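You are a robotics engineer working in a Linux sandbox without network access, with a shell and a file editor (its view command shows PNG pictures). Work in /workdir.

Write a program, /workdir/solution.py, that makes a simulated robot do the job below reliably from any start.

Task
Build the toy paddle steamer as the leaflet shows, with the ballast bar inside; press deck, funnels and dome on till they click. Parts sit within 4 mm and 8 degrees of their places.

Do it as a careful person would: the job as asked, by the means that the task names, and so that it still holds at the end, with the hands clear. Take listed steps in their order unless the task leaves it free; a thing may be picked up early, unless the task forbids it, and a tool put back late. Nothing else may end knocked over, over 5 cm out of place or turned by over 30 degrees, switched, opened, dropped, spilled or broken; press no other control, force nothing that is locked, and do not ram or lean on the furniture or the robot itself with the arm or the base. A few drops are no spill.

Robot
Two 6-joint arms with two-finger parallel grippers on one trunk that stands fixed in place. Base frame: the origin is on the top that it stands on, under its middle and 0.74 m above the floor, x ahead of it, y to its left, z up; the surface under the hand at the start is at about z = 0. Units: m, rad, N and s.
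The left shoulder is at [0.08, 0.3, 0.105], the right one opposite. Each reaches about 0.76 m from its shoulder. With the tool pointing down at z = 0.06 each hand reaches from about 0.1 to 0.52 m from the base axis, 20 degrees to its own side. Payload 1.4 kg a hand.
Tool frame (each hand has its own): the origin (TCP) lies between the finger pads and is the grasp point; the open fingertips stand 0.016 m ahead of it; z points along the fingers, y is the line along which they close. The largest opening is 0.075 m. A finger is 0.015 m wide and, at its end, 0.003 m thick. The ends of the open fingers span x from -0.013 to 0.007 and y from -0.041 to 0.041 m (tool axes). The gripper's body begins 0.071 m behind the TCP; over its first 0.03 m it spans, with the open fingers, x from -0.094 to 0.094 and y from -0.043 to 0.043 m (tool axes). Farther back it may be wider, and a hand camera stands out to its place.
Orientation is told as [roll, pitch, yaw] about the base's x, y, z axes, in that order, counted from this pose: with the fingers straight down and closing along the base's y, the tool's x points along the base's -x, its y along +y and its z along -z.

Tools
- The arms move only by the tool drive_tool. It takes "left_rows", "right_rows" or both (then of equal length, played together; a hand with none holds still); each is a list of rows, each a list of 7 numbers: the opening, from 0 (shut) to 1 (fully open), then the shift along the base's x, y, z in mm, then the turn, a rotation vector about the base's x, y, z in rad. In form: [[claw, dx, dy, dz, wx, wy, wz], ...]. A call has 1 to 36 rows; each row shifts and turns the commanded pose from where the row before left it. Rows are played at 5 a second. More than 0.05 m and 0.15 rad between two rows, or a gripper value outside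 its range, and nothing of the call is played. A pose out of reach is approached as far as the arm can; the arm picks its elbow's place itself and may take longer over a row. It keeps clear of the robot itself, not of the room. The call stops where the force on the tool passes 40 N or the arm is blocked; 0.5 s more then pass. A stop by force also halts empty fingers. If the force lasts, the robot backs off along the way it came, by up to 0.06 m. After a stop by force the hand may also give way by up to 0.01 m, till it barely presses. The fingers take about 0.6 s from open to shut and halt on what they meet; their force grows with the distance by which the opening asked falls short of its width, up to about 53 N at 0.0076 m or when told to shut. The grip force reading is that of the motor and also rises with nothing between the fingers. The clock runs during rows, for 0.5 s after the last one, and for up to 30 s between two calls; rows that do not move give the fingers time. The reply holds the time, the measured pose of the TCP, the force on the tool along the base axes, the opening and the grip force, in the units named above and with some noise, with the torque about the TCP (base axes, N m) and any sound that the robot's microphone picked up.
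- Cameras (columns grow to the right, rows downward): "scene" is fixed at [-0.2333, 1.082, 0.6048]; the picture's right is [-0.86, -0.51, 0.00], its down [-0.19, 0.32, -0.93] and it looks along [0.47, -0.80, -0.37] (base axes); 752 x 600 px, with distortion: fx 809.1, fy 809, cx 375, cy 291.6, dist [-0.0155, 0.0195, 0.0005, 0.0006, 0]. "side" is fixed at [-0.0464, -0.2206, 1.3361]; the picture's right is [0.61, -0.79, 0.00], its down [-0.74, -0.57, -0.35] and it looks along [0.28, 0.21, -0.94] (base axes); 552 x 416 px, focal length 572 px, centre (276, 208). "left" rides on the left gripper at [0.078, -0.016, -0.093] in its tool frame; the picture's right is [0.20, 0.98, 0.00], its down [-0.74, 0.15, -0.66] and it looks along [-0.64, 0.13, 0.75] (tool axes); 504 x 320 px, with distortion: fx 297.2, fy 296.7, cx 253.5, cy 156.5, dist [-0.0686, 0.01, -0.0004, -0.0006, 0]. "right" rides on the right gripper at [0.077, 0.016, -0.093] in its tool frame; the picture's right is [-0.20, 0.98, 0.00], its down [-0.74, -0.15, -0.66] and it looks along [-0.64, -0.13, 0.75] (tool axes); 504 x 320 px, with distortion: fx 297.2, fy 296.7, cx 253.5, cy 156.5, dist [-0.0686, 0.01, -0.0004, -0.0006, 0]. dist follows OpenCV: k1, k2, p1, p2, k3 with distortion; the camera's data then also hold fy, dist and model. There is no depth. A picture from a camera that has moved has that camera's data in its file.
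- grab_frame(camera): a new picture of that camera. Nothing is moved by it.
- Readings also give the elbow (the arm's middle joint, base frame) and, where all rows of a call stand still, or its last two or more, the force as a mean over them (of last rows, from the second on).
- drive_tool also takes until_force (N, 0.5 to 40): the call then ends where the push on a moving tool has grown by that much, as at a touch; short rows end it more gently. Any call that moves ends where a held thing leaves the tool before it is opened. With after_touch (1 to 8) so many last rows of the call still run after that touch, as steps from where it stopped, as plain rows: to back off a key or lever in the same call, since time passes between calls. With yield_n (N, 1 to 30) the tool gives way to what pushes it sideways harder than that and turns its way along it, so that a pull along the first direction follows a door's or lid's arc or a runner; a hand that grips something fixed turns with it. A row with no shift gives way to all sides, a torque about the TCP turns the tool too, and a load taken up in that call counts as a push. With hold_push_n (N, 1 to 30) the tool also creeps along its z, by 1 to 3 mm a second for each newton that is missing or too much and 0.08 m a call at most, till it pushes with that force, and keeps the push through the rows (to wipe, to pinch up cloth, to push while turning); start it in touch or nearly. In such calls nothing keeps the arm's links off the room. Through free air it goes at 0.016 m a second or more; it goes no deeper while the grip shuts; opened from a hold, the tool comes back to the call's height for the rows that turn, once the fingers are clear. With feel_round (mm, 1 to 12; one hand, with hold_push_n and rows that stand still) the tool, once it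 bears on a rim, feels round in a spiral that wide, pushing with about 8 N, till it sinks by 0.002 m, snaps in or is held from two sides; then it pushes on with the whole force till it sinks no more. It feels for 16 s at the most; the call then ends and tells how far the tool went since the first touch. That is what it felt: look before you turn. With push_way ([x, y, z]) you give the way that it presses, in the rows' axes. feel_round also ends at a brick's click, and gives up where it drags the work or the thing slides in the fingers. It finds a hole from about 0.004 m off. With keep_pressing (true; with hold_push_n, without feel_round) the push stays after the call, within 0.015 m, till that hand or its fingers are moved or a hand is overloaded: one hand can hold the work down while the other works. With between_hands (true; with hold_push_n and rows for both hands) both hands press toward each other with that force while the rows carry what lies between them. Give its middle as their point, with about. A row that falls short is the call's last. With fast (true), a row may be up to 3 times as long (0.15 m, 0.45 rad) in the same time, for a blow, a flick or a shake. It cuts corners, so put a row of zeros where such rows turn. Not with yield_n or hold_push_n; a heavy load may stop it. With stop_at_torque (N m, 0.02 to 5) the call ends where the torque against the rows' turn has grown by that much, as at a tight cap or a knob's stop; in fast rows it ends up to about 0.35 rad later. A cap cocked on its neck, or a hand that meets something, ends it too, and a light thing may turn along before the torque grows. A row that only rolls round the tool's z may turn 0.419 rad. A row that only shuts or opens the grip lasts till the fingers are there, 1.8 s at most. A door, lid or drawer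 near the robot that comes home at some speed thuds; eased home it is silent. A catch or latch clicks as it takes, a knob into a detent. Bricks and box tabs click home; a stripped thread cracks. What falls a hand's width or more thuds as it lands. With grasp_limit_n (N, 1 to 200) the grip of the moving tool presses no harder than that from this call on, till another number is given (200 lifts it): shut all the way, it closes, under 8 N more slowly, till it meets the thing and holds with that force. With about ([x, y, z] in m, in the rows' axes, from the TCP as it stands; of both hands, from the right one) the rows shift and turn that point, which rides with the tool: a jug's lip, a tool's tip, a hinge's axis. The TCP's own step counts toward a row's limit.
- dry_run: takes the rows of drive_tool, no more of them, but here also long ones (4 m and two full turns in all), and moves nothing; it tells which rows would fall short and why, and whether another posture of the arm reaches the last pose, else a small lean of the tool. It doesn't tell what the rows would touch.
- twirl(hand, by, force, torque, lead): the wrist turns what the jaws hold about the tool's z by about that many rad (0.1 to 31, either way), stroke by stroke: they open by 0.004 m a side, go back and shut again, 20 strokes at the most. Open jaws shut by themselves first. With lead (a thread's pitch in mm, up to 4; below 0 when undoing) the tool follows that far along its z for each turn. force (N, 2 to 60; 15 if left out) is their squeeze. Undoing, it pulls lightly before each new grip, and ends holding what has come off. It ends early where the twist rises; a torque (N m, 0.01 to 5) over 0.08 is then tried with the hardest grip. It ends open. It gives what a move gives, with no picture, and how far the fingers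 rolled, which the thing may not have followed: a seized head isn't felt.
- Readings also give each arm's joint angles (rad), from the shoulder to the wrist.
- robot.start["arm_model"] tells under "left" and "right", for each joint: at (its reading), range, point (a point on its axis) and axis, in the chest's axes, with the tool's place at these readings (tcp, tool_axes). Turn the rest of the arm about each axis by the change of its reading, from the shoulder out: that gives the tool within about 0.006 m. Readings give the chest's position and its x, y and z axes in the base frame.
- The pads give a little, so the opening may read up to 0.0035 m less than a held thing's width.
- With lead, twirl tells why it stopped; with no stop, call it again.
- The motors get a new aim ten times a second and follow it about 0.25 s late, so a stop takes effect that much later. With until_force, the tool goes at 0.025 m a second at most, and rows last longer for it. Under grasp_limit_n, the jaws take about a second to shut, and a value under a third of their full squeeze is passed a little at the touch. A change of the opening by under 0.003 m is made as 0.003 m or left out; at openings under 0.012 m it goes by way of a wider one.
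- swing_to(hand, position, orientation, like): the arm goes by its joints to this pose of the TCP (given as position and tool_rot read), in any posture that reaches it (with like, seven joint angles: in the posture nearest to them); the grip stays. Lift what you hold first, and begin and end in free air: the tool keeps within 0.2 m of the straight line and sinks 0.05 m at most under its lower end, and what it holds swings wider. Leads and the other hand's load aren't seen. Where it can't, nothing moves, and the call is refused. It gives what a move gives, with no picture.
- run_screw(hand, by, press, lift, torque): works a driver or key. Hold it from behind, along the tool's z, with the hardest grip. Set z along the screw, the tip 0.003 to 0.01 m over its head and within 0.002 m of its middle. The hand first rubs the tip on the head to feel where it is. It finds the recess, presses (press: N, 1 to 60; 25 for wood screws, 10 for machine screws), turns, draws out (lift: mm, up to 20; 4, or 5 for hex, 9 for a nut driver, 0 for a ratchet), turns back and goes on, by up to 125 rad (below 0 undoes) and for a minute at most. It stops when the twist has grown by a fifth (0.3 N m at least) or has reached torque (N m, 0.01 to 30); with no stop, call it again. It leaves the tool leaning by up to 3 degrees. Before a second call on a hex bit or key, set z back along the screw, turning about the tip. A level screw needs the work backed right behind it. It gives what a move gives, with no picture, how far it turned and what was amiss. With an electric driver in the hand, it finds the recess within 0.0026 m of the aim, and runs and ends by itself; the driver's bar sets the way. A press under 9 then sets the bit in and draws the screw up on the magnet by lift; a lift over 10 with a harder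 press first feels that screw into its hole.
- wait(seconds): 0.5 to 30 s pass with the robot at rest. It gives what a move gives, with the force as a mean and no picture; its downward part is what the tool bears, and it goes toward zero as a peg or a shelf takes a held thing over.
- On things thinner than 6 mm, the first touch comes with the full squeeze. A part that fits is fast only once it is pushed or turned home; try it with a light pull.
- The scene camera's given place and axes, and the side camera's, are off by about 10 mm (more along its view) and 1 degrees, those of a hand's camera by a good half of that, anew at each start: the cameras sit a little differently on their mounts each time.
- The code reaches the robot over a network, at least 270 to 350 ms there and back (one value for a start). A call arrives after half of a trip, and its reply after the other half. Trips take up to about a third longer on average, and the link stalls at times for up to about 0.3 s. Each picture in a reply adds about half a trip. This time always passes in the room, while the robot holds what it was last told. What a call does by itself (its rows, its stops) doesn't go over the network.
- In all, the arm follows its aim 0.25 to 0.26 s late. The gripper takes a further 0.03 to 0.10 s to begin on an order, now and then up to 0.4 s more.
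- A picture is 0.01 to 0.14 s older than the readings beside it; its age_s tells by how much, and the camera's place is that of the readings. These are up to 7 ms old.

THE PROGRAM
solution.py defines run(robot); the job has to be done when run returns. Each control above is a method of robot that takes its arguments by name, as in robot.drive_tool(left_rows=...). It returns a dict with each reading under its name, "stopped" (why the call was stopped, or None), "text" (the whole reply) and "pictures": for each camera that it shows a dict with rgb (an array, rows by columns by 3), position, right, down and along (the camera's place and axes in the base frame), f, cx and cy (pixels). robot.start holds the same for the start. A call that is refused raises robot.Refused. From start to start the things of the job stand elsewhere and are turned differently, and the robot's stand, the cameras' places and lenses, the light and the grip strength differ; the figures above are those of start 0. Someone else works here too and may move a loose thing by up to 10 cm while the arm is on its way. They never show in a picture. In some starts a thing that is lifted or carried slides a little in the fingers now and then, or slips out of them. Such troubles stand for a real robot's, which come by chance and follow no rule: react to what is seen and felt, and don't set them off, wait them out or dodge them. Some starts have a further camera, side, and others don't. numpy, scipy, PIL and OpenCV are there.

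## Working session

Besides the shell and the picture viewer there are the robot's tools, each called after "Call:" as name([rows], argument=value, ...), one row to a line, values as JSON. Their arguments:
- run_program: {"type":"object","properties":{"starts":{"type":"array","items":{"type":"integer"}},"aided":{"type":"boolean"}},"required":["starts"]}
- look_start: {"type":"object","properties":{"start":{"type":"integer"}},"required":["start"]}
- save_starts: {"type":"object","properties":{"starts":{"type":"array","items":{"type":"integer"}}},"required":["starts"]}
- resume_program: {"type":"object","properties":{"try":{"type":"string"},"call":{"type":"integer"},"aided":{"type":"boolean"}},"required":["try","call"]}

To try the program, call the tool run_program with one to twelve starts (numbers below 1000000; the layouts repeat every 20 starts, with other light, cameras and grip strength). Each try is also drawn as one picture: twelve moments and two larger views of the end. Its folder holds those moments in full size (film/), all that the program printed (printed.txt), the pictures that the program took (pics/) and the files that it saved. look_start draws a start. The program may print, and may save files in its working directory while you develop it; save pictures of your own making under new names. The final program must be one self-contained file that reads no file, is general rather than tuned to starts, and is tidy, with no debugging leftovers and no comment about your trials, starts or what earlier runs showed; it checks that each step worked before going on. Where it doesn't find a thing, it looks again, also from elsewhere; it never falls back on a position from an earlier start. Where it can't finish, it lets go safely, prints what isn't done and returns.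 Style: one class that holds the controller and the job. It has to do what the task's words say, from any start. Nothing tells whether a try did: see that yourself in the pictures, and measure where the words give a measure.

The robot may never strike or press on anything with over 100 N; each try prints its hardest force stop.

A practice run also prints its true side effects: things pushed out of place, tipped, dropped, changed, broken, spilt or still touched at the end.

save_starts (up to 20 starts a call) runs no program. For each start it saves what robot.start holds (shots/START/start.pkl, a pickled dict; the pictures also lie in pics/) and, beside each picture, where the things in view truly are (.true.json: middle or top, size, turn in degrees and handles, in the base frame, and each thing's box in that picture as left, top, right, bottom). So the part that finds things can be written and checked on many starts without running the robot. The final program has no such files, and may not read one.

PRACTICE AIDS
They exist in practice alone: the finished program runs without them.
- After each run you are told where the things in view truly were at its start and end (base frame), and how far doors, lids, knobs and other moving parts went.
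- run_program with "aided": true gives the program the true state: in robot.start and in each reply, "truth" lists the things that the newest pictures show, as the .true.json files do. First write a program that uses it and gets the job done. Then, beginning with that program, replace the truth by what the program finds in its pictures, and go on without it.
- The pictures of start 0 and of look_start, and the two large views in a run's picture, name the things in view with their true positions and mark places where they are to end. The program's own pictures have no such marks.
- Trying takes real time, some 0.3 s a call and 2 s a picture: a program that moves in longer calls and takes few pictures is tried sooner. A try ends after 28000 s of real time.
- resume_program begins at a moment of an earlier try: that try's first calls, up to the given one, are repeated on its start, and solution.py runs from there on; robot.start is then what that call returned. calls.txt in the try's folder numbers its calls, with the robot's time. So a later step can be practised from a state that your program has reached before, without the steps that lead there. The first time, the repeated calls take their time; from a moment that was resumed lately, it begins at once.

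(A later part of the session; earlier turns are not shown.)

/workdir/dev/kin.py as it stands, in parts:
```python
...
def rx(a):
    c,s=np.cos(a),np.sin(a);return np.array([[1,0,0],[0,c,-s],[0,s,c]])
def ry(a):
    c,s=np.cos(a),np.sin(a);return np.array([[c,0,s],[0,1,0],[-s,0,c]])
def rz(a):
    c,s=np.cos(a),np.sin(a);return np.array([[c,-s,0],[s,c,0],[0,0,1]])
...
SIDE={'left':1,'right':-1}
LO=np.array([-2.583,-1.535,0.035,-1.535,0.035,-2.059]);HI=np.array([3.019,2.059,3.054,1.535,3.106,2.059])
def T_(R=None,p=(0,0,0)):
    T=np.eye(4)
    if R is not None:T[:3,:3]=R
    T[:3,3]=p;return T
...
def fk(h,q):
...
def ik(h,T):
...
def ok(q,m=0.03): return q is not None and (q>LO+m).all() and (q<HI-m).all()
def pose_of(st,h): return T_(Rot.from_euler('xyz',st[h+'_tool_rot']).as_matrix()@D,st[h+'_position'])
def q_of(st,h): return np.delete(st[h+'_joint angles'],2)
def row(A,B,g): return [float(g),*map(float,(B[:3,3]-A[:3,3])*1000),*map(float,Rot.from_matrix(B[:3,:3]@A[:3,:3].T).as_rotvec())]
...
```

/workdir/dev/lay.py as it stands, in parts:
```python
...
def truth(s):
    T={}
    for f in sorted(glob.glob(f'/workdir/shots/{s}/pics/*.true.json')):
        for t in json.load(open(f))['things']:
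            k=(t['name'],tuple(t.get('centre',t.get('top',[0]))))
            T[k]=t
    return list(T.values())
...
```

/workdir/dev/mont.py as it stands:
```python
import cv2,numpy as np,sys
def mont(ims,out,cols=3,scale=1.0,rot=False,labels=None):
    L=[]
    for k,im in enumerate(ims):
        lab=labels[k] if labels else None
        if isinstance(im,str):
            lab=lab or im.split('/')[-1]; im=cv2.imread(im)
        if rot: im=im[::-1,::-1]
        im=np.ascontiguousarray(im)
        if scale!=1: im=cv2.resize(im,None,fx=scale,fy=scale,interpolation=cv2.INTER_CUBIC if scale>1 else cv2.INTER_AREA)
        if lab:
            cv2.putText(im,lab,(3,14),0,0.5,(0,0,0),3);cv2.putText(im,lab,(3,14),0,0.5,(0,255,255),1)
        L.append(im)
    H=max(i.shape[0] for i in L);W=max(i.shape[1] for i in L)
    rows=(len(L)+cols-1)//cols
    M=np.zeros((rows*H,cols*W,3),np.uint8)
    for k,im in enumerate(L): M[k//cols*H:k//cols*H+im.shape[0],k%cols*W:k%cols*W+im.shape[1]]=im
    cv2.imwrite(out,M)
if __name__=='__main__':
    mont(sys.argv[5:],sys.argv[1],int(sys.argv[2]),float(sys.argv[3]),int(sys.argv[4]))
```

```bash
cd /workdir && cat >> dev/kin.py <<'E'
def jac(h,q):
    T=fk(h,q);J=np.zeros((6,6))
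    for i in range(6):
        d=np.zeros(6);d[i]=1e-5;U=fk(h,q+d)
        J[:3,i]=(U[:3,3]-T[:3,3])/1e-5;J[3:,i]=Rot.from_matrix(U[:3,:3]@T[:3,:3].T).as_rotvec()/1e-5
    return J
E
cd dev; python3 -c "
from kin import *
import pickle
np.set_printoptions(precision=3,suppress=True)
for s in (0,8):
  log=pickle.load(open(f'../runs/003_start{s}/log.pkl','rb'))[:-2]
  for h in SIDE:
    E=[];Tq=[]
    for qc,st in log:
        q=(ik(h,pose_of(st,h))+q_of(st,h))/2;E.append(q-qc[h]);Tq.append(jac(h,q).T@np.r_[st[h+'_force'],st[h+'_moment']])
    E=np.array(E);Tq=np.array(Tq)
    print(s,h,[np.polyfit(E[:,i],Tq[:,i],1) for i in range(6)],[np.std(Tq[:,i]-np.polyval(np.polyfit(E[:,i],Tq[:,i],1),E[:,i])).round(3).item() for i in range(6)])
    print(np.std([ik(h,pose_of(st,h))-q_of(st,h) for qc,st in log],0)*1000, np.std([fk(h,q_of(st,h))[:3,3]-pose_of(st,h)[:3,3] for qc,st in log],0)*1000)
"; python3 -c "
import pickle
log=pickle.load(open('/workdir/runs/003_start0/log.pkl','rb'))
for qc,st in log[37:52]: print(st['left_joint angles'],st['left_position'],st['left_tool_rot'],st['left_elbow'],st['left_width'])"
```

```text
0 left [array([37.337, -0.024]), array([-1.843,  0.247]), array([96.598, -0.121]), array([-41.317,   0.147]), array([-4.84 ,  0.015]), array([ 7.292, -0.009])] [0.195, 0.947, 0.816, 1.062, 0.083, 0.04]
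[0.609 0.993 1.405 1.106 0.912 0.886] [0.257 0.242 0.292]
0 right [array([33.606,  0.005]), array([-1.447,  0.279]), array([101.63,  -0.03]), array([-36.871,   0.235]), array([-3.586,  0.016]), array([ 6.829, -0.008])] [0.228, 0.923, 0.912, 1.17, 0.096, 0.041]
[0.671 1.006 1.543 1.147 0.948 1.008] [0.202 0.246 0.257]
8 left [array([38.58 ,  0.024]), array([-2.588,  0.311]), array([92.18,  0.09]), array([-40.87 ,   0.259]), array([-5.484,  0.006]), array([7.055, 0.005])] [0.208, 0.827, 0.984, 1.039, 0.088, 0.042]
[0.752 0.882 1.419 1.137 0.885 0.82 ] [0.213 0.254 0.266]
8 right [array([37.858,  0.012]), array([1.069, 0.248]), array([76.656, -0.037]), array([-37.245,   0.199]), array([-3.706,  0.01 ]), array([ 7.642, -0.   ])] [0.245, 0.906, 1.037, 1.093, 0.103, 0.039]
[0.743 1.189 1.79  1.353 0.871 0.82 ] [0.2   0.286 0.263]
[-0.012, 0.454, 0.0, 1.354, 1.19, 1.541, -0.003] [0.4385, 0.2996, 0.0988] [-0.03, -0.143, 0.009] [0.1959, 0.3019, 0.342] 0.0749
[-0.012, 0.454, 0.0, 1.354, 1.19, 1.539, -0.003] [0.4382, 0.2996, 0.0987] [-0.03, -0.142, 0.009] [0.1959, 0.3019, 0.342] 0.0749
[-0.012, 0.454, 0.0, 1.354, 1.19, 1.539, -0.003] [0.4382, 0.2996, 0.0987] [-0.03, -0.142, 0.009] [0.1959, 0.3019, 0.342] 0.0749
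[-0.012, 0.454, 0.0, 1.354, 1.19, 1.539, -0.003] [0.4383, 0.2996, 0.0988] [-0.03, -0.142, 0.009] [0.1959, 0.3019, 0.342] 0.0749
[-0.012, 0.454, 0.0, 1.354, 1.19, 1.541, -0.002] [0.4384, 0.2995, 0.0989] [-0.03, -0.143, 0.009] [0.1959, 0.3019, 0.342] 0.0749
[-0.012, 0.454, 0.0, 1.354, 1.19, 1.541, -0.002] [0.4383, 0.2994, 0.0988] [-0.03, -0.143, 0.009] [0.1959, 0.3019, 0.342] 0.0749
[-0.012, 0.454, 0.0, 1.354, 1.19, 1.539, -0.002] [0.4385, 0.2993, 0.0991] [-0.03, -0.143, 0.009] [0.1959, 0.3019, 0.342] 0.0749
[-0.01, 0.454, 0.0, 1.354, 1.19, 1.541, -0.002] [0.4387, 0.299, 0.0992] [-0.03, -0.143, 0.009] [0.1961, 0.3009, 0.342] 0.0749
[-0.01, 0.454, 0.0, 1.354, 1.19, 1.541, -0.002] [0.4386, 0.2989, 0.0992] [-0.03, -0.143, 0.009] [0.1961, 0.3009, 0.342] 0.0749
[-0.007, 0.454, 0.0, 1.354, 1.19, 1.541, -0.002] [0.4389, 0.298, 0.0993] [-0.03, -0.145, 0.007] [0.1961, 0.3009, 0.342] 0.0749
[-0.005, 0.454, 0.0, 1.354, 1.19, 1.541, -0.002] [0.439, 0.2975, 0.0994] [-0.03, -0.145, 0.006] [0.1961, 0.3009, 0.342] 0.0749
[-0.005, 0.454, 0.0, 1.354, 1.19, 1.541, -0.002] [0.4389, 0.2975, 0.0994] [-0.028, -0.145, 0.006] [0.1961, 0.3009, 0.342] 0.0749
[-0.005, 0.452, 0.0, 1.354, 1.19, 1.541, -0.002] [0.4389, 0.2972, 0.0995] [-0.03, -0.145, 0.006] [0.195, 0.301, 0.3419] 0.0749
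[-0.005, 0.452, 0.0, 1.353, 1.19, 1.541, -0.002] [0.439, 0.2972, 0.0996] [-0.028, -0.145, 0.004] [0.195, 0.301, 0.3419] 0.0749
[-0.005, 0.452, 0.0, 1.354, 1.19, 1.543, 0.0] [0.4389, 0.2972, 0.0996] [-0.028, -0.145, 0.004] [0.195, 0.301, 0.3419] 0.0749
```

```bash
cd /workdir && cat > dev/drv.py <<'E'
import numpy as np,pickle
from kin import *
np.set_printoptions(precision=4,suppress=True,linewidth=200)
def camT(h):
    s=SIDE[h]
    R=np.array([[0.2035*s,0.979,0],[-0.738,0.153*s,-0.657],[-0.643,0.134*s,0.754]]).T
    U,_,V=np.linalg.svd(R)
    return T_(U@V,[0.0781,-0.0171,-0.0929] if s>0 else [0.0766,0.0165,-0.0931])
DB=np.array([7,25,16,16,16,14])*1e-3
class Drv:
    def __init__(s,robot):
        s.r=robot;s.st=robot.start;s.qc={h:ik(h,pose_of(s.st,h)) for h in SIDE};s.g={h:1.0 for h in SIDE};s.shots=[];s.truth={}
        s.upd(s.st);s.log=[]
    def upd(s,r):
        n=0
        for t in r.get('truth',[]):
            s.truth[t['name']+(str(n) if t['name']=='toy funnel' else '')]=t;n+=t['name']=='toy funnel'
    def q(s,h): return ik(h,pose_of(s.st,h))
    def T(s,h): return pose_of(s.st,h)
    def path(s,h,qs,g=None,hold=0,step=1.0,**kw):
        if g is not None:s.g[h]=g
        rows=[];q0=s.qc[h]
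        for q1 in qs:
            n=1
            while True:
                Ts=[fk(h,q0+(q1-q0)*i/n) for i in range(n+1)]
                rr=[row(a,b,s.g[h]) for a,b in zip(Ts,Ts[1:])]
                if all(np.linalg.norm(r[1:4])<45*step and np.linalg.norm(r[4:])<0.14*step for r in rr):break
                n+=1
            rows+=rr;q0=q1
        rows+=[[s.g[h],0,0,0,0,0,0]]*hold
        for i in range(0,len(rows),36):
            s.st=s.r.drive_tool(**{h+'_rows':rows[i:i+36]},**kw)
            ex={k:v for k,v in s.st.items() if not k.startswith(('left_','right_','chest','t','pictures')) and 'allow' not in k and v}
            if ex:print('!!',ex)
        s.qc[h]=q0;s.log.append((h,q0,{k:v for k,v in s.st.items() if k!='truth'}))
    def go(s,h,T,g=None,it=0,**kw):
        q=ik(h,T);assert ok(q,0.0),q
        s.goq(h,q,g,it,**kw)
    def goq(s,h,q,g=None,it=0,**kw):
        e=q-s.q(h)
        s.path(h,[np.clip(np.where(abs(e)>0.002,q+np.sign(e)*DB,s.qc[h]),LO,HI)],g,hold=1,**kw)
        for i in range(it):
            e=q-s.q(h)
            if abs(e).max()<0.004:break
            s.path(h,[np.clip(np.where(abs(e)>0.002,q+np.sign(e)*DB,s.qc[h]),LO,HI)],g,hold=1)
    def grip(s,h,g,**kw): s.path(h,[s.qc[h]],g,hold=2,**kw)
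    def pic(s,c,tag=''):
        r=s.r.grab_frame(camera=c);s.upd(r)
        d=dict(cam=c,tag=tag,pic=r['pictures'][c],truth=r.get('truth'),st={k:v for k,v in s.st.items() if k not in('truth','pictures','text','arm_model')},qc=dict(s.qc))
        s.shots.append(d);return d
    def save(s): pickle.dump(s.shots,open('shots.pkl','wb'));pickle.dump(s.log,open('log.pkl','wb'))
def tool(p,yaw,tilt=0,lean=0): return T_(rz(yaw)@ry(-tilt)@rx(lean)@D,p)
def view(h,target,yaw,tilt,dist,v=-0.22,lean=0,u=0):
    R=rz(yaw)@ry(-tilt)@rx(lean)@D;C=camT(h)
    d=C[:3,:3]@[u,v,1];d/=np.linalg.norm(d)
    return T_(R,np.array(target)-R@(C[:3,3]+d*dist))
def azim(h,p): return np.arctan2(p[1]-0.3*SIDE[h],p[0]-0.06)
HOME=np.array([0,-0.1,1.45,1.35,1.57,0])
E
cat > solution.py <<'E'
import sys
sys.path.insert(0,'/workdir/dev')
from drv import *
def run(robot):
    d=Drv(robot);tr=dict(d.truth)
    def c(n):return np.array(tr[n]['centre'])
    for h in SIDE: d.goq(h,HOME)
    hull=c('toy hull')
    jobs={'left':[('wheel',c('paddle wheel'),0.085),('ballast',c('ballast bar'),0.06),('cabin',c('toy cabin'),0.09),('deck',c('toy deck'),0.1),('funnel',c('toy funnel0'),0.075),('stern',hull+[0,0.1,0],0.09),('mid',hull,0.09),('hull',hull,0.16)],
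      'right':[('bow',hull-[0,0.1,0],0.11),('mast',c('toy mast'),0.11),('roof',c('cabin roof'),0.07),('dome',c('wheelhouse dome'),0.05),('barrel',c('toy barrel'),0.055),('buoy',c('toy lifebuoy'),0.04),('house',c('toy wheelhouse'),0.07)]}
    try:
      for h,J in jobs.items():
        for tag,p,zmin in J:
            for dy,t0 in ((-1.7,0),(-0.7,0.3),(0,0.0),(0.7,0.3),(1.7,0.0)):
                best=None
                for out in np.arange(0,0.6,0.05):
                    for dist in np.arange(0.12,0.4,0.01):
                        az=azim(h,p);R=rz(az)@ry(-out)@rz(dy)@ry(-t0)@D;C=camT(h)
                        v=C[:3,:3]@[0,-0.25,1];v/=np.linalg.norm(v)
                        T=T_(R,p-R@(C[:3,3]+v*dist))
                        if T[2,3]>=zmin:break
                    if ok(ik(h,T),0.04) and T[0,3]<0.5+0.5*T[2,3] or (tag=='dome' and ok(ik(h,T),0.04)):best=T;break
                if best is None:print('skip',tag,dy);continue
                if dy==-1.7:
                    q=ik(h,best);up=np.array([0,-0.15,-0.05,0,0,0]);d.path(h,[d.qc[h]+up,q+up])
                d.go(h,best);d.pic(h,tag)
        d.path(h,[d.qc[h]+up,HOME])
    finally: d.save()
E
```

```text
(no output)
```

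Call:
run_program(starts=[0], aided=true)

```text
start 0: the program ran to its end; ended at 310 s after 169 calls; force stops 0; side effects: none; picture: runs/004_start0/film.png
truly, at the start (base frame, m): ballast bar middle [0.252, 0.201, 0.017], turned -133.0 degrees; paddle wheel middle [0.27, 0.279, 0.036], turned -90.0 degrees; toy cabin middle [0.376, 0.301, 0.023], turned -105.0 degrees; cabin roof middle [0.465, -0.12, 0.03], turned -90.0 degrees; toy wheelhouse middle [0.195, -0.141, 0.024], turned 127.0 degrees; toy lifebuoy middle [0.218, -0.215, 0.014], turned -42.0 degrees; toy barrel middle [0.424, -0.235, 0.022], turned 51.0 degrees; toy mast middle [0.275, -0.11, 0.049], turned -90.0 degrees; toy deck middle [0.465, 0.315, 0.04], turned -90.0 degrees; toy funnel middle [0.456, 0.179, 0.02], turned 143.0 degrees; toy funnel middle [0.433, 0.114, 0.02], turned 11.0 degrees; wheelhouse dome middle [0.513, -0.241, 0.018], turned 46.0 degrees; grey work board middle [0.365, 0.08, 0.02], turned -90.0 degrees; toy hull middle [0.345, 0.081, 0.037], turned -90.0 degrees; paddle steamer leaflet middle [0.615, 0.093, 0.133], turned -90.0 degrees; yellow t-shirt middle [0.324, 0.614, 0.032], its own corners (two of the hem, then the upper outer ends) [[0.235, 0.606, 0.002], [0.309, 0.619, 0.001], [0.368, 0.516, 0.001], [0.265, 0.69, 0.001]], the middle of its top edge [0.411, 0.591, 0.002], 22% lying open
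truly, at the end (base frame, m): ballast bar middle [0.252, 0.201, 0.017], turned -133.0 degrees; paddle wheel middle [0.27, 0.279, 0.036], turned -90.0 degrees; toy cabin middle [0.376, 0.301, 0.023], turned -105.0 degrees; cabin roof middle [0.465, -0.12, 0.03], turned -90.0 degrees; toy wheelhouse middle [0.195, -0.141, 0.024], turned 127.0 degrees; toy lifebuoy middle [0.218, -0.215, 0.014], turned -42.0 degrees; toy barrel middle [0.332, -0.226, 0.022], turned 61.0 degrees; toy mast middle [0.275, -0.11, 0.049], turned -90.0 degrees; toy deck middle [0.465, 0.315, 0.04], turned -90.0 degrees; toy funnel middle [0.456, 0.182, 0.02], turned 97.0 degrees; toy funnel middle [0.433, 0.117, 0.02], turned 80.0 degrees; wheelhouse dome middle [0.513, -0.241, 0.018], turned 46.0 degrees; toy hull middle [0.345, 0.081, 0.037], turned -90.0 degrees; grey work board middle [0.365, 0.08, 0.02], turned -90.0 degrees; paddle steamer leaflet middle [0.615, 0.093, 0.133], turned -90.0 degrees; yellow t-shirt middle [0.324, 0.614, 0.032], its own corners (two of the hem, then the upper outer ends) [[0.235, 0.606, 0.002], [0.309, 0.619, 0.001], [0.368, 0.516, 0.001], [0.265, 0.69, 0.001]], the middle of its top edge [0.411, 0.591, 0.002], 22% lying open
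```

```bash
cd /workdir; cat runs/004_start0/printed.txt; cat > dev/show.py <<'E'
import pickle,sys
from mont import *
S=pickle.load(open(sys.argv[1]+'/shots.pkl','rb'))
tags=sys.argv[2].split(',')
sel=[(i,s) for i,s in enumerate(S) if s['tag'] in tags or str(i) in tags or tags==['all']]
crop=eval(sys.argv[5]) if len(sys.argv)>5 else (0,2000,0,2000)
mont([s['pic']['rgb'][crop[0]:crop[1],crop[2]:crop[3],::-1] for i,s in sel],'/workdir/v/a.png',int(sys.argv[3]),float(sys.argv[4]),True,[f"{i} {s['tag']}" for i,s in sel])
E
python3 dev/show.py runs/004_start0 stern,mid,hull,bow 4 1
```

```text
(no output)
```

View /workdir/v/a.png

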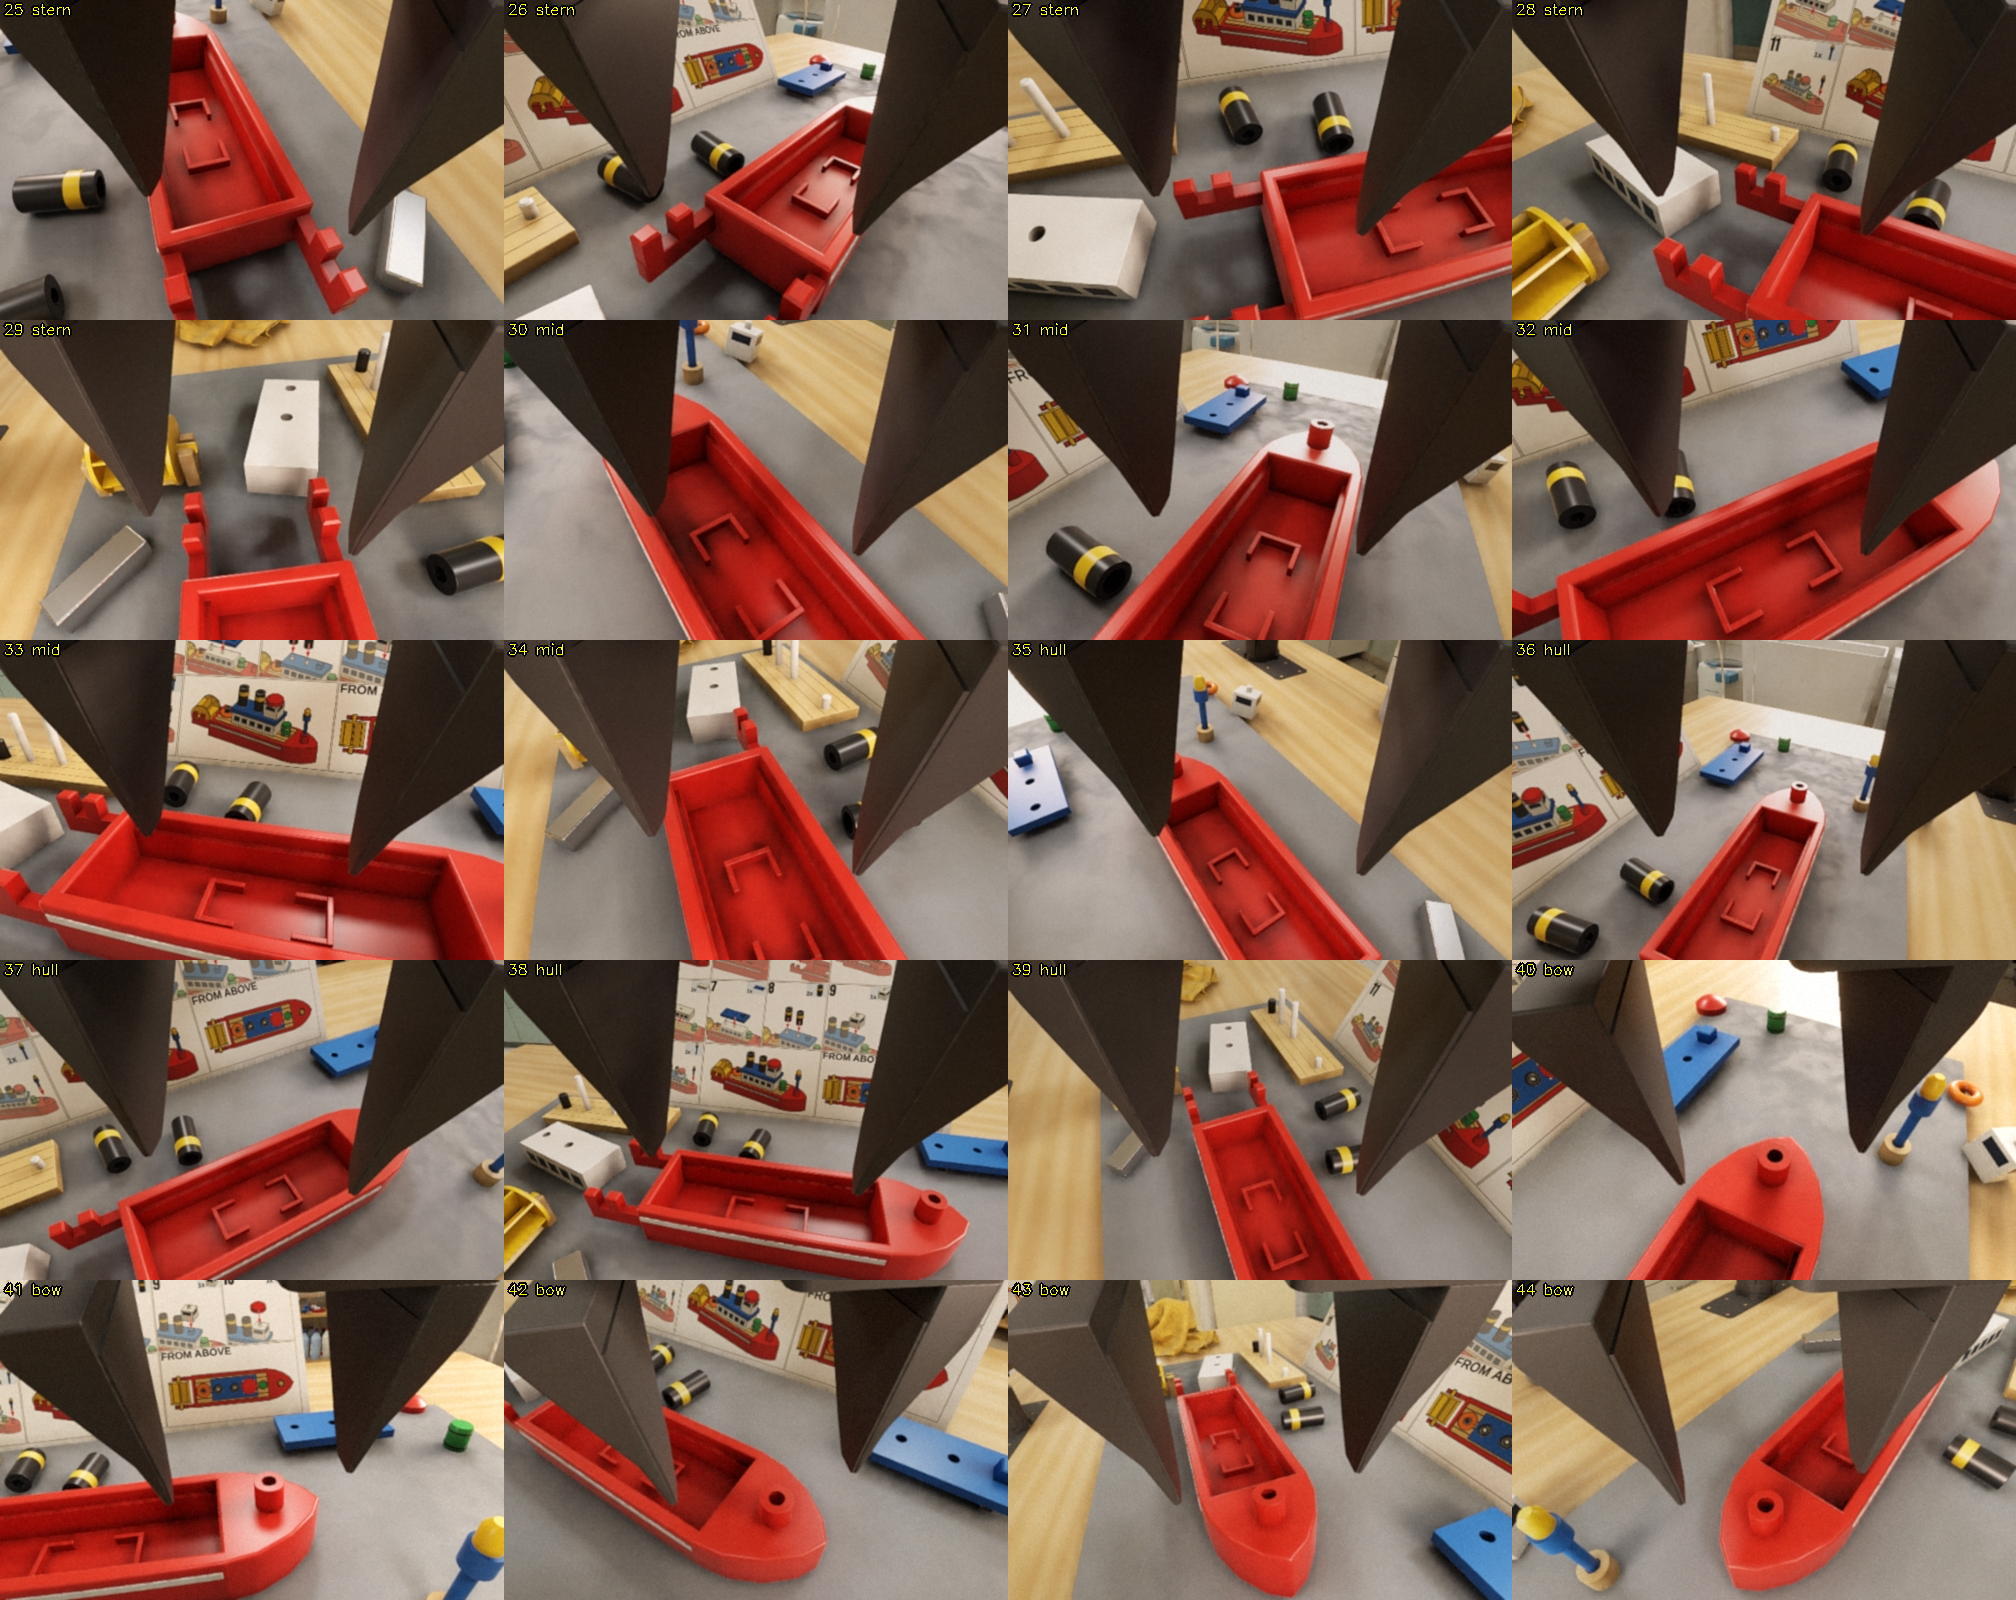

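```bash
cd /workdir && python3 dev/show.py runs/004_start0 wheel,cabin,deck,funnel 5 1.15 "(0,230,80,424)"; cp v/a.png v/b.png;  python3 dev/show.py runs/004_start0 mast,roof,dome,barrel,buoy,house 5 1.5 "(0,190,120,384)"
```

```text
(no output)
```

View /workdir/v/b.png

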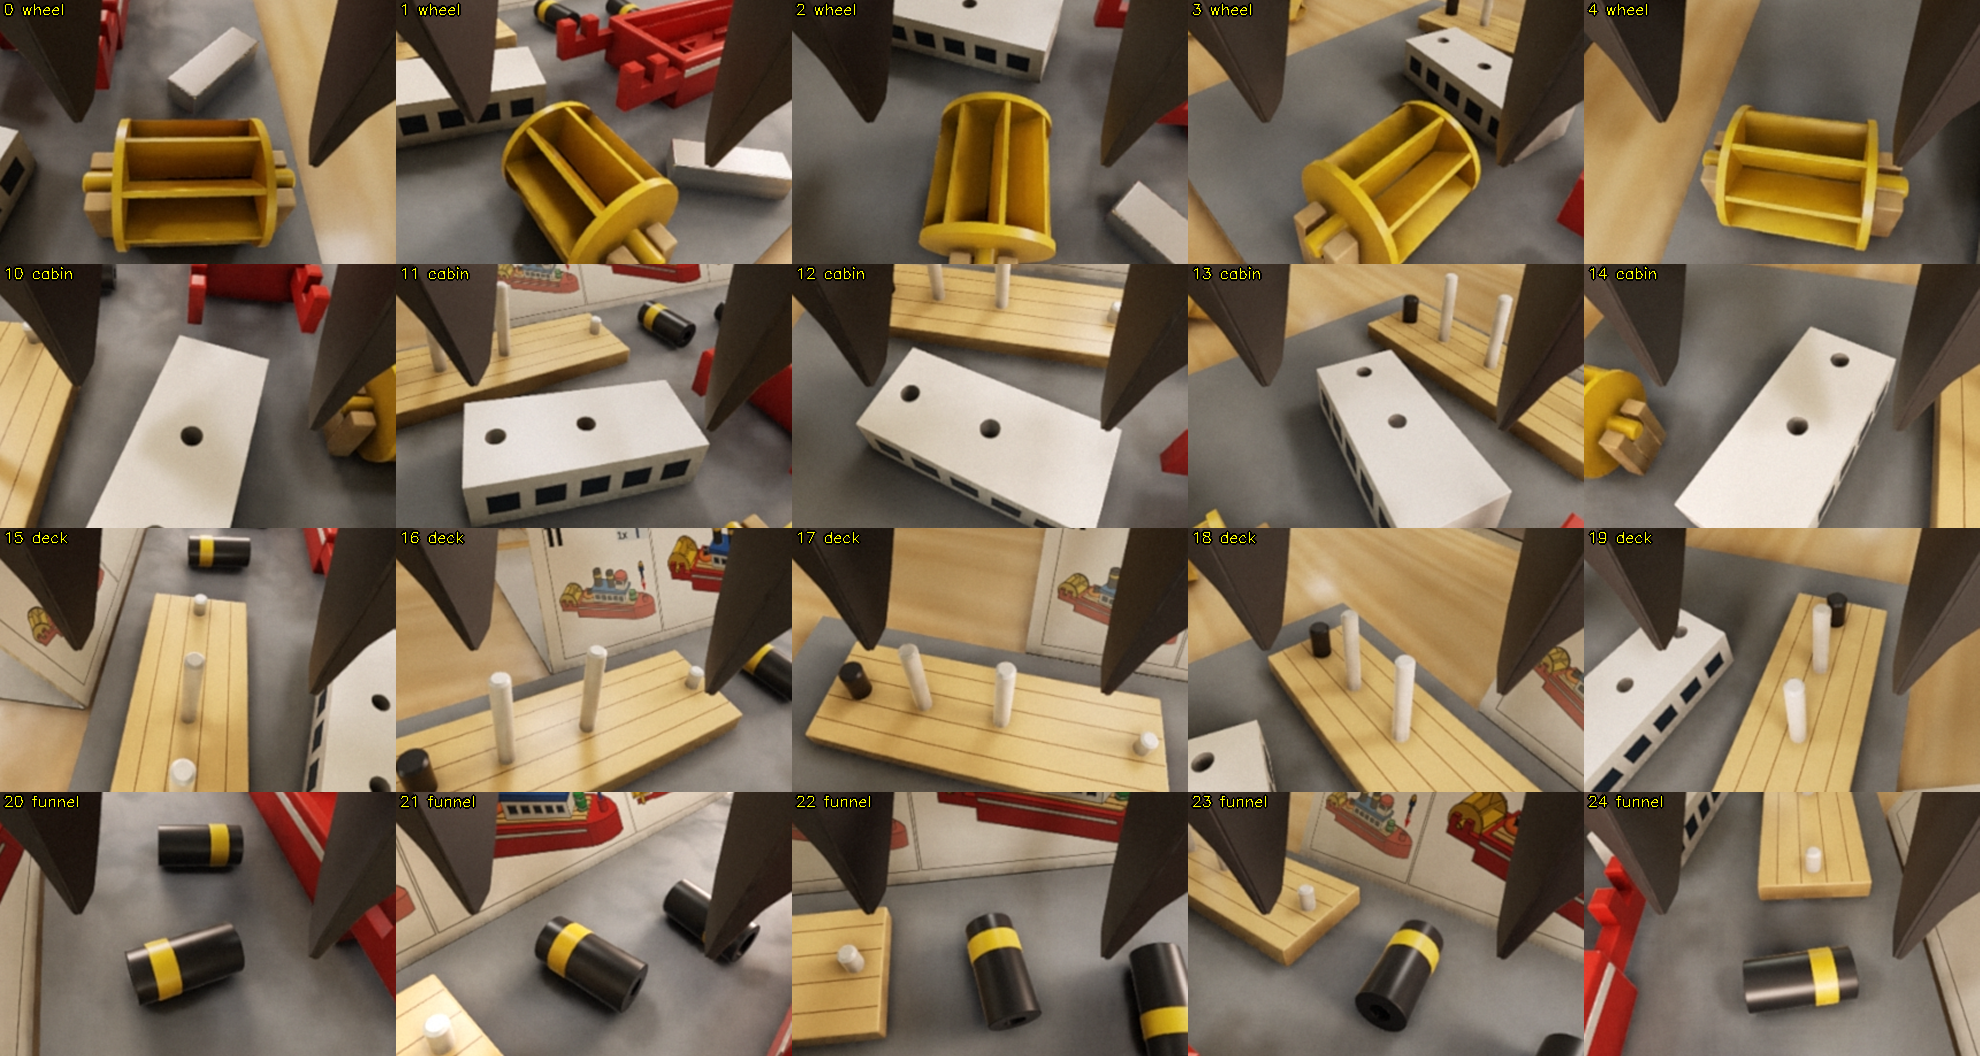

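View /workdir/v/a.png

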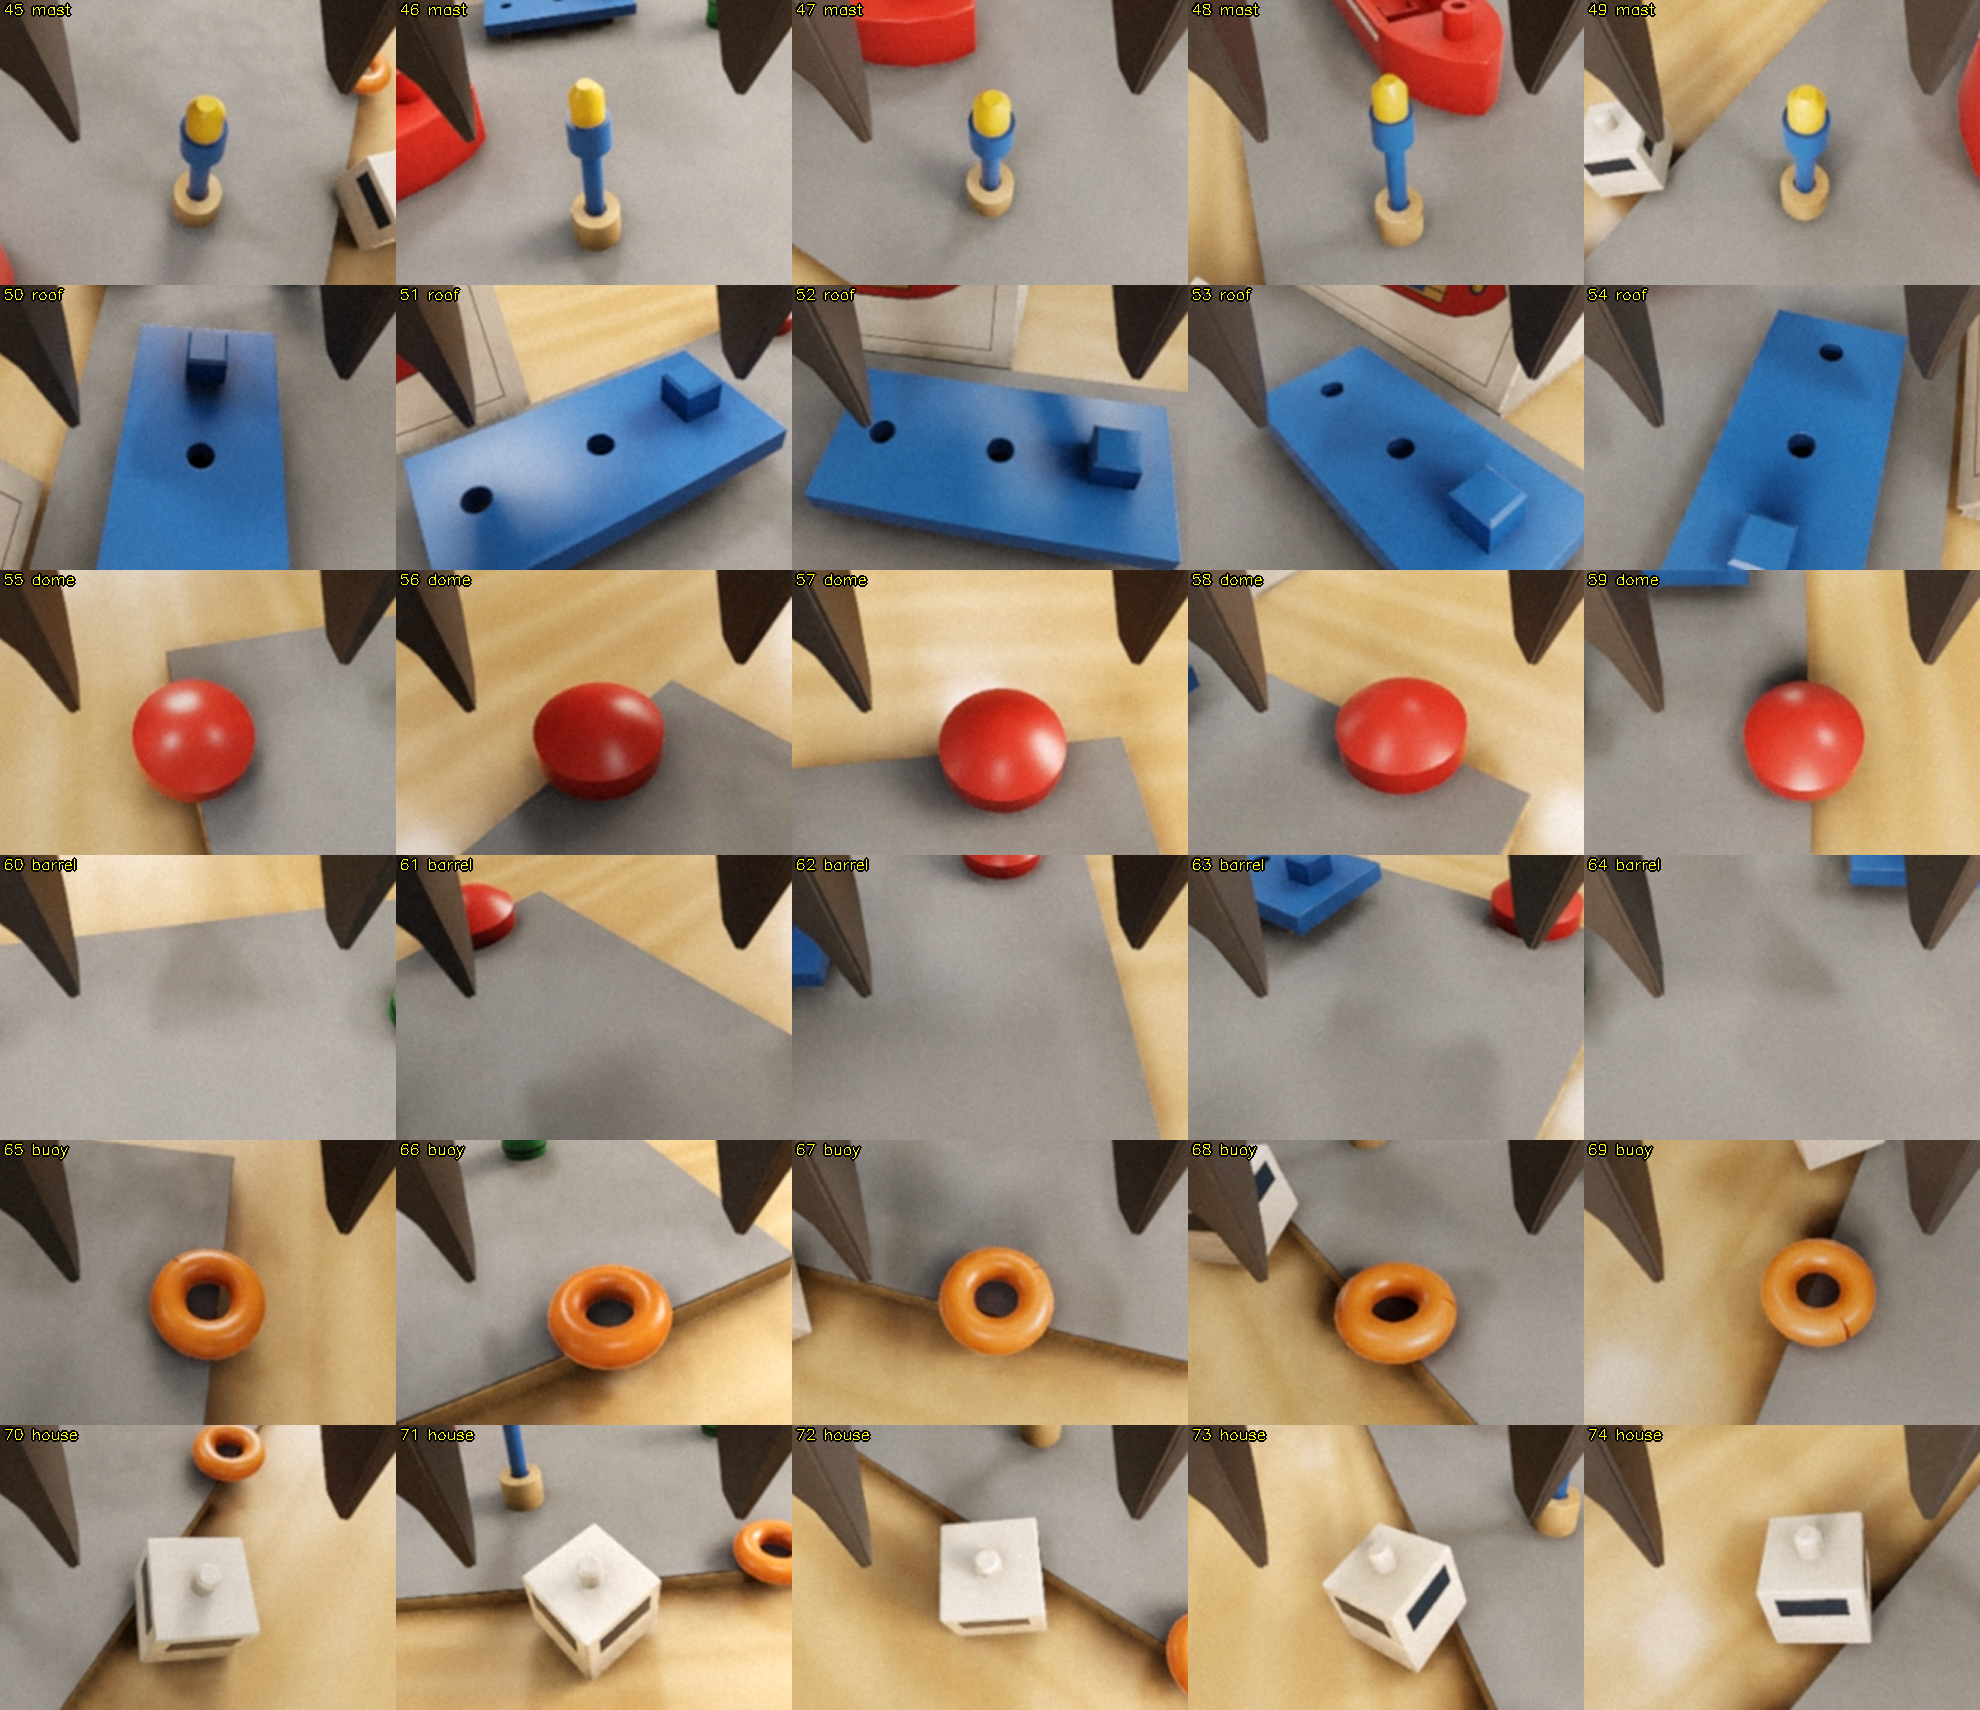

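```bash
cd /workdir && cat > solution.py <<'E'
import sys
sys.path.insert(0,'/workdir/dev')
from drv import *
def run(robot):
    d=Drv(robot);tr=dict(d.truth)
    def c(n):return np.array(tr[n]['centre'])
    try:
      for h in SIDE:
        d.goq(h,HOME)
        d.go(h,tool([0.33,0.44*SIDE[h] if h=='right' else 0.42,0.13 if h=='right' else 0.15],0,0))
        for g in (1,0.8,0.6,0.4,0.2,0):
            d.grip(h,g);d.pic(h,'fing');print(g,d.st[h+'_width'])
        d.goq(h,HOME,g=1)
      # left gripper seen by right camera
      for yaw in (-2.4,-1.6,-0.8,0,0.8):
        d.go('left',tool([0.27,0.08,0.12],yaw,0),g=1)
        for k,(p,yw,tl) in enumerate((([0.22,-0.06,0.2],1.25,0.65),)):
            d.go('right',tool(p,yw,tl));d.pic('right','grip')
        d.pic('scene','gs')
        d.grip('left',0.0);d.pic('right','grip')
      d.goq('right',HOME);d.goq('left',HOME,g=1)
      jobs={'left':[('ballast',c('ballast bar'),0.07)],
      'right':[('barrel',c('toy barrel'),0.055),('house',c('toy wheelhouse'),0.1),('dome',c('wheelhouse dome'),0.06),]}
      for h,J in jobs.items():
        for tag,p,zmin in J:
            for dy,t0 in ((-1.7,0.3),(-0.7,0.3),(0,0.0),(0.7,0.3),(1.7,0.3)):
                best=None
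                for out in np.arange(0,0.6,0.05):
                    for dist in np.arange(0.12,0.4,0.01):
                        az=azim(h,p);R=rz(az)@ry(-out)@rz(dy)@ry(-t0)@D;C=camT(h)
                        v=C[:3,:3]@[0,-0.25,1];v/=np.linalg.norm(v)
                        T=T_(R,p-R@(C[:3,3]+v*dist))
                        if T[2,3]>=zmin:break
                    if ok(ik(h,T),0.04):best=T;break
                if best is None:print('skip',tag,dy);continue
                if dy==-1.7:
                    q=ik(h,best);up=np.array([0,-0.15,-0.05,0,0,0]);d.path(h,[d.qc[h]+up,q+up])
                d.go(h,best);d.pic(h,tag)
        d.path(h,[d.qc[h]+up,HOME])
    finally: d.save()
E
```

```text
(no output)
```

Call:
run_program(starts=[18], aided=true)

```text
start 18: the program ran to its end; ended at 160 s after 108 calls; force stops 0; side effects: none; picture: runs/005_start18/film.png
truly, at the start (base frame, m): ballast bar middle [0.22, 0.323, 0.017], turned -111.0 degrees; paddle wheel middle [0.27, 0.229, 0.036], turned -90.0 degrees; toy cabin middle [0.234, 0.095, 0.023], turned 31.0 degrees; cabin roof middle [0.465, -0.17, 0.03], turned -90.0 degrees; toy wheelhouse middle [0.23, -0.195, 0.028], turned -74.0 degrees; toy lifebuoy middle [0.412, -0.271, 0.014], turned -166.0 degrees; toy barrel middle [0.441, -0.364, 0.01], turned 4.0 degrees; toy mast middle [0.275, -0.16, 0.049], turned -90.0 degrees; toy deck middle [0.511, 0.338, 0.04], turned -144.0 degrees; toy funnel middle [0.471, -0.013, 0.02], turned -143.0 degrees; toy funnel middle [0.487, -0.267, 0.02], turned 129.0 degrees; wheelhouse dome middle [0.304, -0.277, 0.018], turned -177.0 degrees; grey work board middle [0.365, 0.03, 0.02], turned -90.0 degrees; yellow t-shirt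 middle [0.324, 0.564, 0.032], its own corners (two of the hem, then the upper outer ends) [[0.235, 0.556, 0.002], [0.309, 0.569, 0.001], [0.368, 0.466, 0.001], [0.265, 0.64, 0.001]], the middle of its top edge [0.411, 0.541, 0.002], 22% lying open; toy hull middle [0.345, 0.031, 0.037], turned -90.0 degrees; paddle steamer leaflet middle [0.615, 0.03, 0.133], turned -90.0 degrees
truly, at the end (base frame, m): ballast bar middle [0.22, 0.323, 0.017], turned -111.0 degrees; paddle wheel middle [0.27, 0.229, 0.036], turned -90.0 degrees; toy cabin middle [0.234, 0.095, 0.023], turned 31.0 degrees; cabin roof middle [0.465, -0.17, 0.03], turned -90.0 degrees; toy wheelhouse middle [0.23, -0.195, 0.028], turned -74.0 degrees; toy lifebuoy middle [0.412, -0.271, 0.014], turned -166.0 degrees; toy barrel middle [0.441, -0.364, 0.01], turned 4.0 degrees; toy mast middle [0.275, -0.16, 0.049], turned -90.0 degrees; toy deck middle [0.511, 0.338, 0.04], turned -144.0 degrees; toy funnel middle [0.471, -0.013, 0.02], turned -143.0 degrees; toy funnel middle [0.487, -0.267, 0.02], turned 129.0 degrees; wheelhouse dome middle [0.304, -0.277, 0.018], turned -177.0 degrees; toy hull middle [0.345, 0.031, 0.037], turned -90.0 degrees; grey work board middle [0.365, 0.03, 0.02], turned -90.0 degrees; paddle steamer leaflet middle [0.615, 0.03, 0.133], turned -90.0 degrees; yellow t-shirt middle [0.324, 0.564, 0.032], its own corners (two of the hem, then the upper outer ends) [[0.235, 0.556, 0.002], [0.309, 0.569, 0.001], [0.368, 0.466, 0.001], [0.265, 0.64, 0.001]], the middle of its top edge [0.411, 0.541, 0.002], 22% lying open
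1 0.0751
0.8 0.0599
0.6 0.0451
0.4 0.03
0.2 0.0151
0 0.0
1 0.0751
0.8 0.0599
0.6 0.0451
0.4 0.03
0.2 0.0151
0 0.0
!! {'right hand out of reach, approached as far as the arm can': 'row 10 (row 10: the arm would meet the other arm; short by 0.013 m and 0.052 rad)'}
!! {'left hand out of reach, approached as far as the arm can': 'row 1 (row 1: the arm would meet the other arm; short by 0.002 m and 0.105 rad)'}
!! {'left hand out of reach, approached as far as the arm can': 'row 1 (row 1: the arm would meet the other arm; short by 0.002 m and 0.14 rad)'}
!! {'left hand out of reach, approached as far as the arm can': 'row 1 (row 1: the arm would meet the other arm; short by 0.001 m and 0.14 rad)'}
!! {'left hand out of reach, approached as far as the arm can': 'row 1 (row 1: the arm would meet the other arm; short by 0.003 m and 0.14 rad)'}
!! {'left hand out of reach, approached as far as the arm can': 'row 4 (row 4: joint 6 at its end (1 is at the shoulder); short by 0.024 m and 0.087 rad)'}
!! {'left hand out of reach, approached as far as the arm can': 'row 4 (row 4: joint 6 at its end (1 is at the shoulder); short by 0.017 m and 0.122 rad)'}
!! {'left hand out of reach, approached as far as the arm can': 'row 3 (row 3: joint 4 at its end (1 is at the shoulder); short by 0.002 m and 0.052 rad)'}
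!! {'left hand out of reach, approached as far as the arm can': 'row 2 (row 2: joint 4 at its end (1 is at the shoulder); short by 0.003 m and 0.07 rad)'}
!! {'left hand out of reach, approached as far as the arm can': 'row 4 (row 4: joint 4 at its end (1 is at the shoulder); short by 0.003 m and 0.07 rad)'}
!! {'left hand out of reach, approached as far as the arm can': 'row 3 (row 3: joint 4 at its end (1 is at the shoulder); short by 0.014 m and 0.122 rad)'}
```

```bash
cd /workdir && python3 dev/show.py runs/005_start18 0,2,4,5,6,8,10,11,12,14,15,18,21,23,24,26 4 1; cp v/a.png v/b.png;  python3 dev/show.py runs/005_start18 barrel,house,dome 5 1.5 "(0,190,120,384)"
```

```text
(no output)
```

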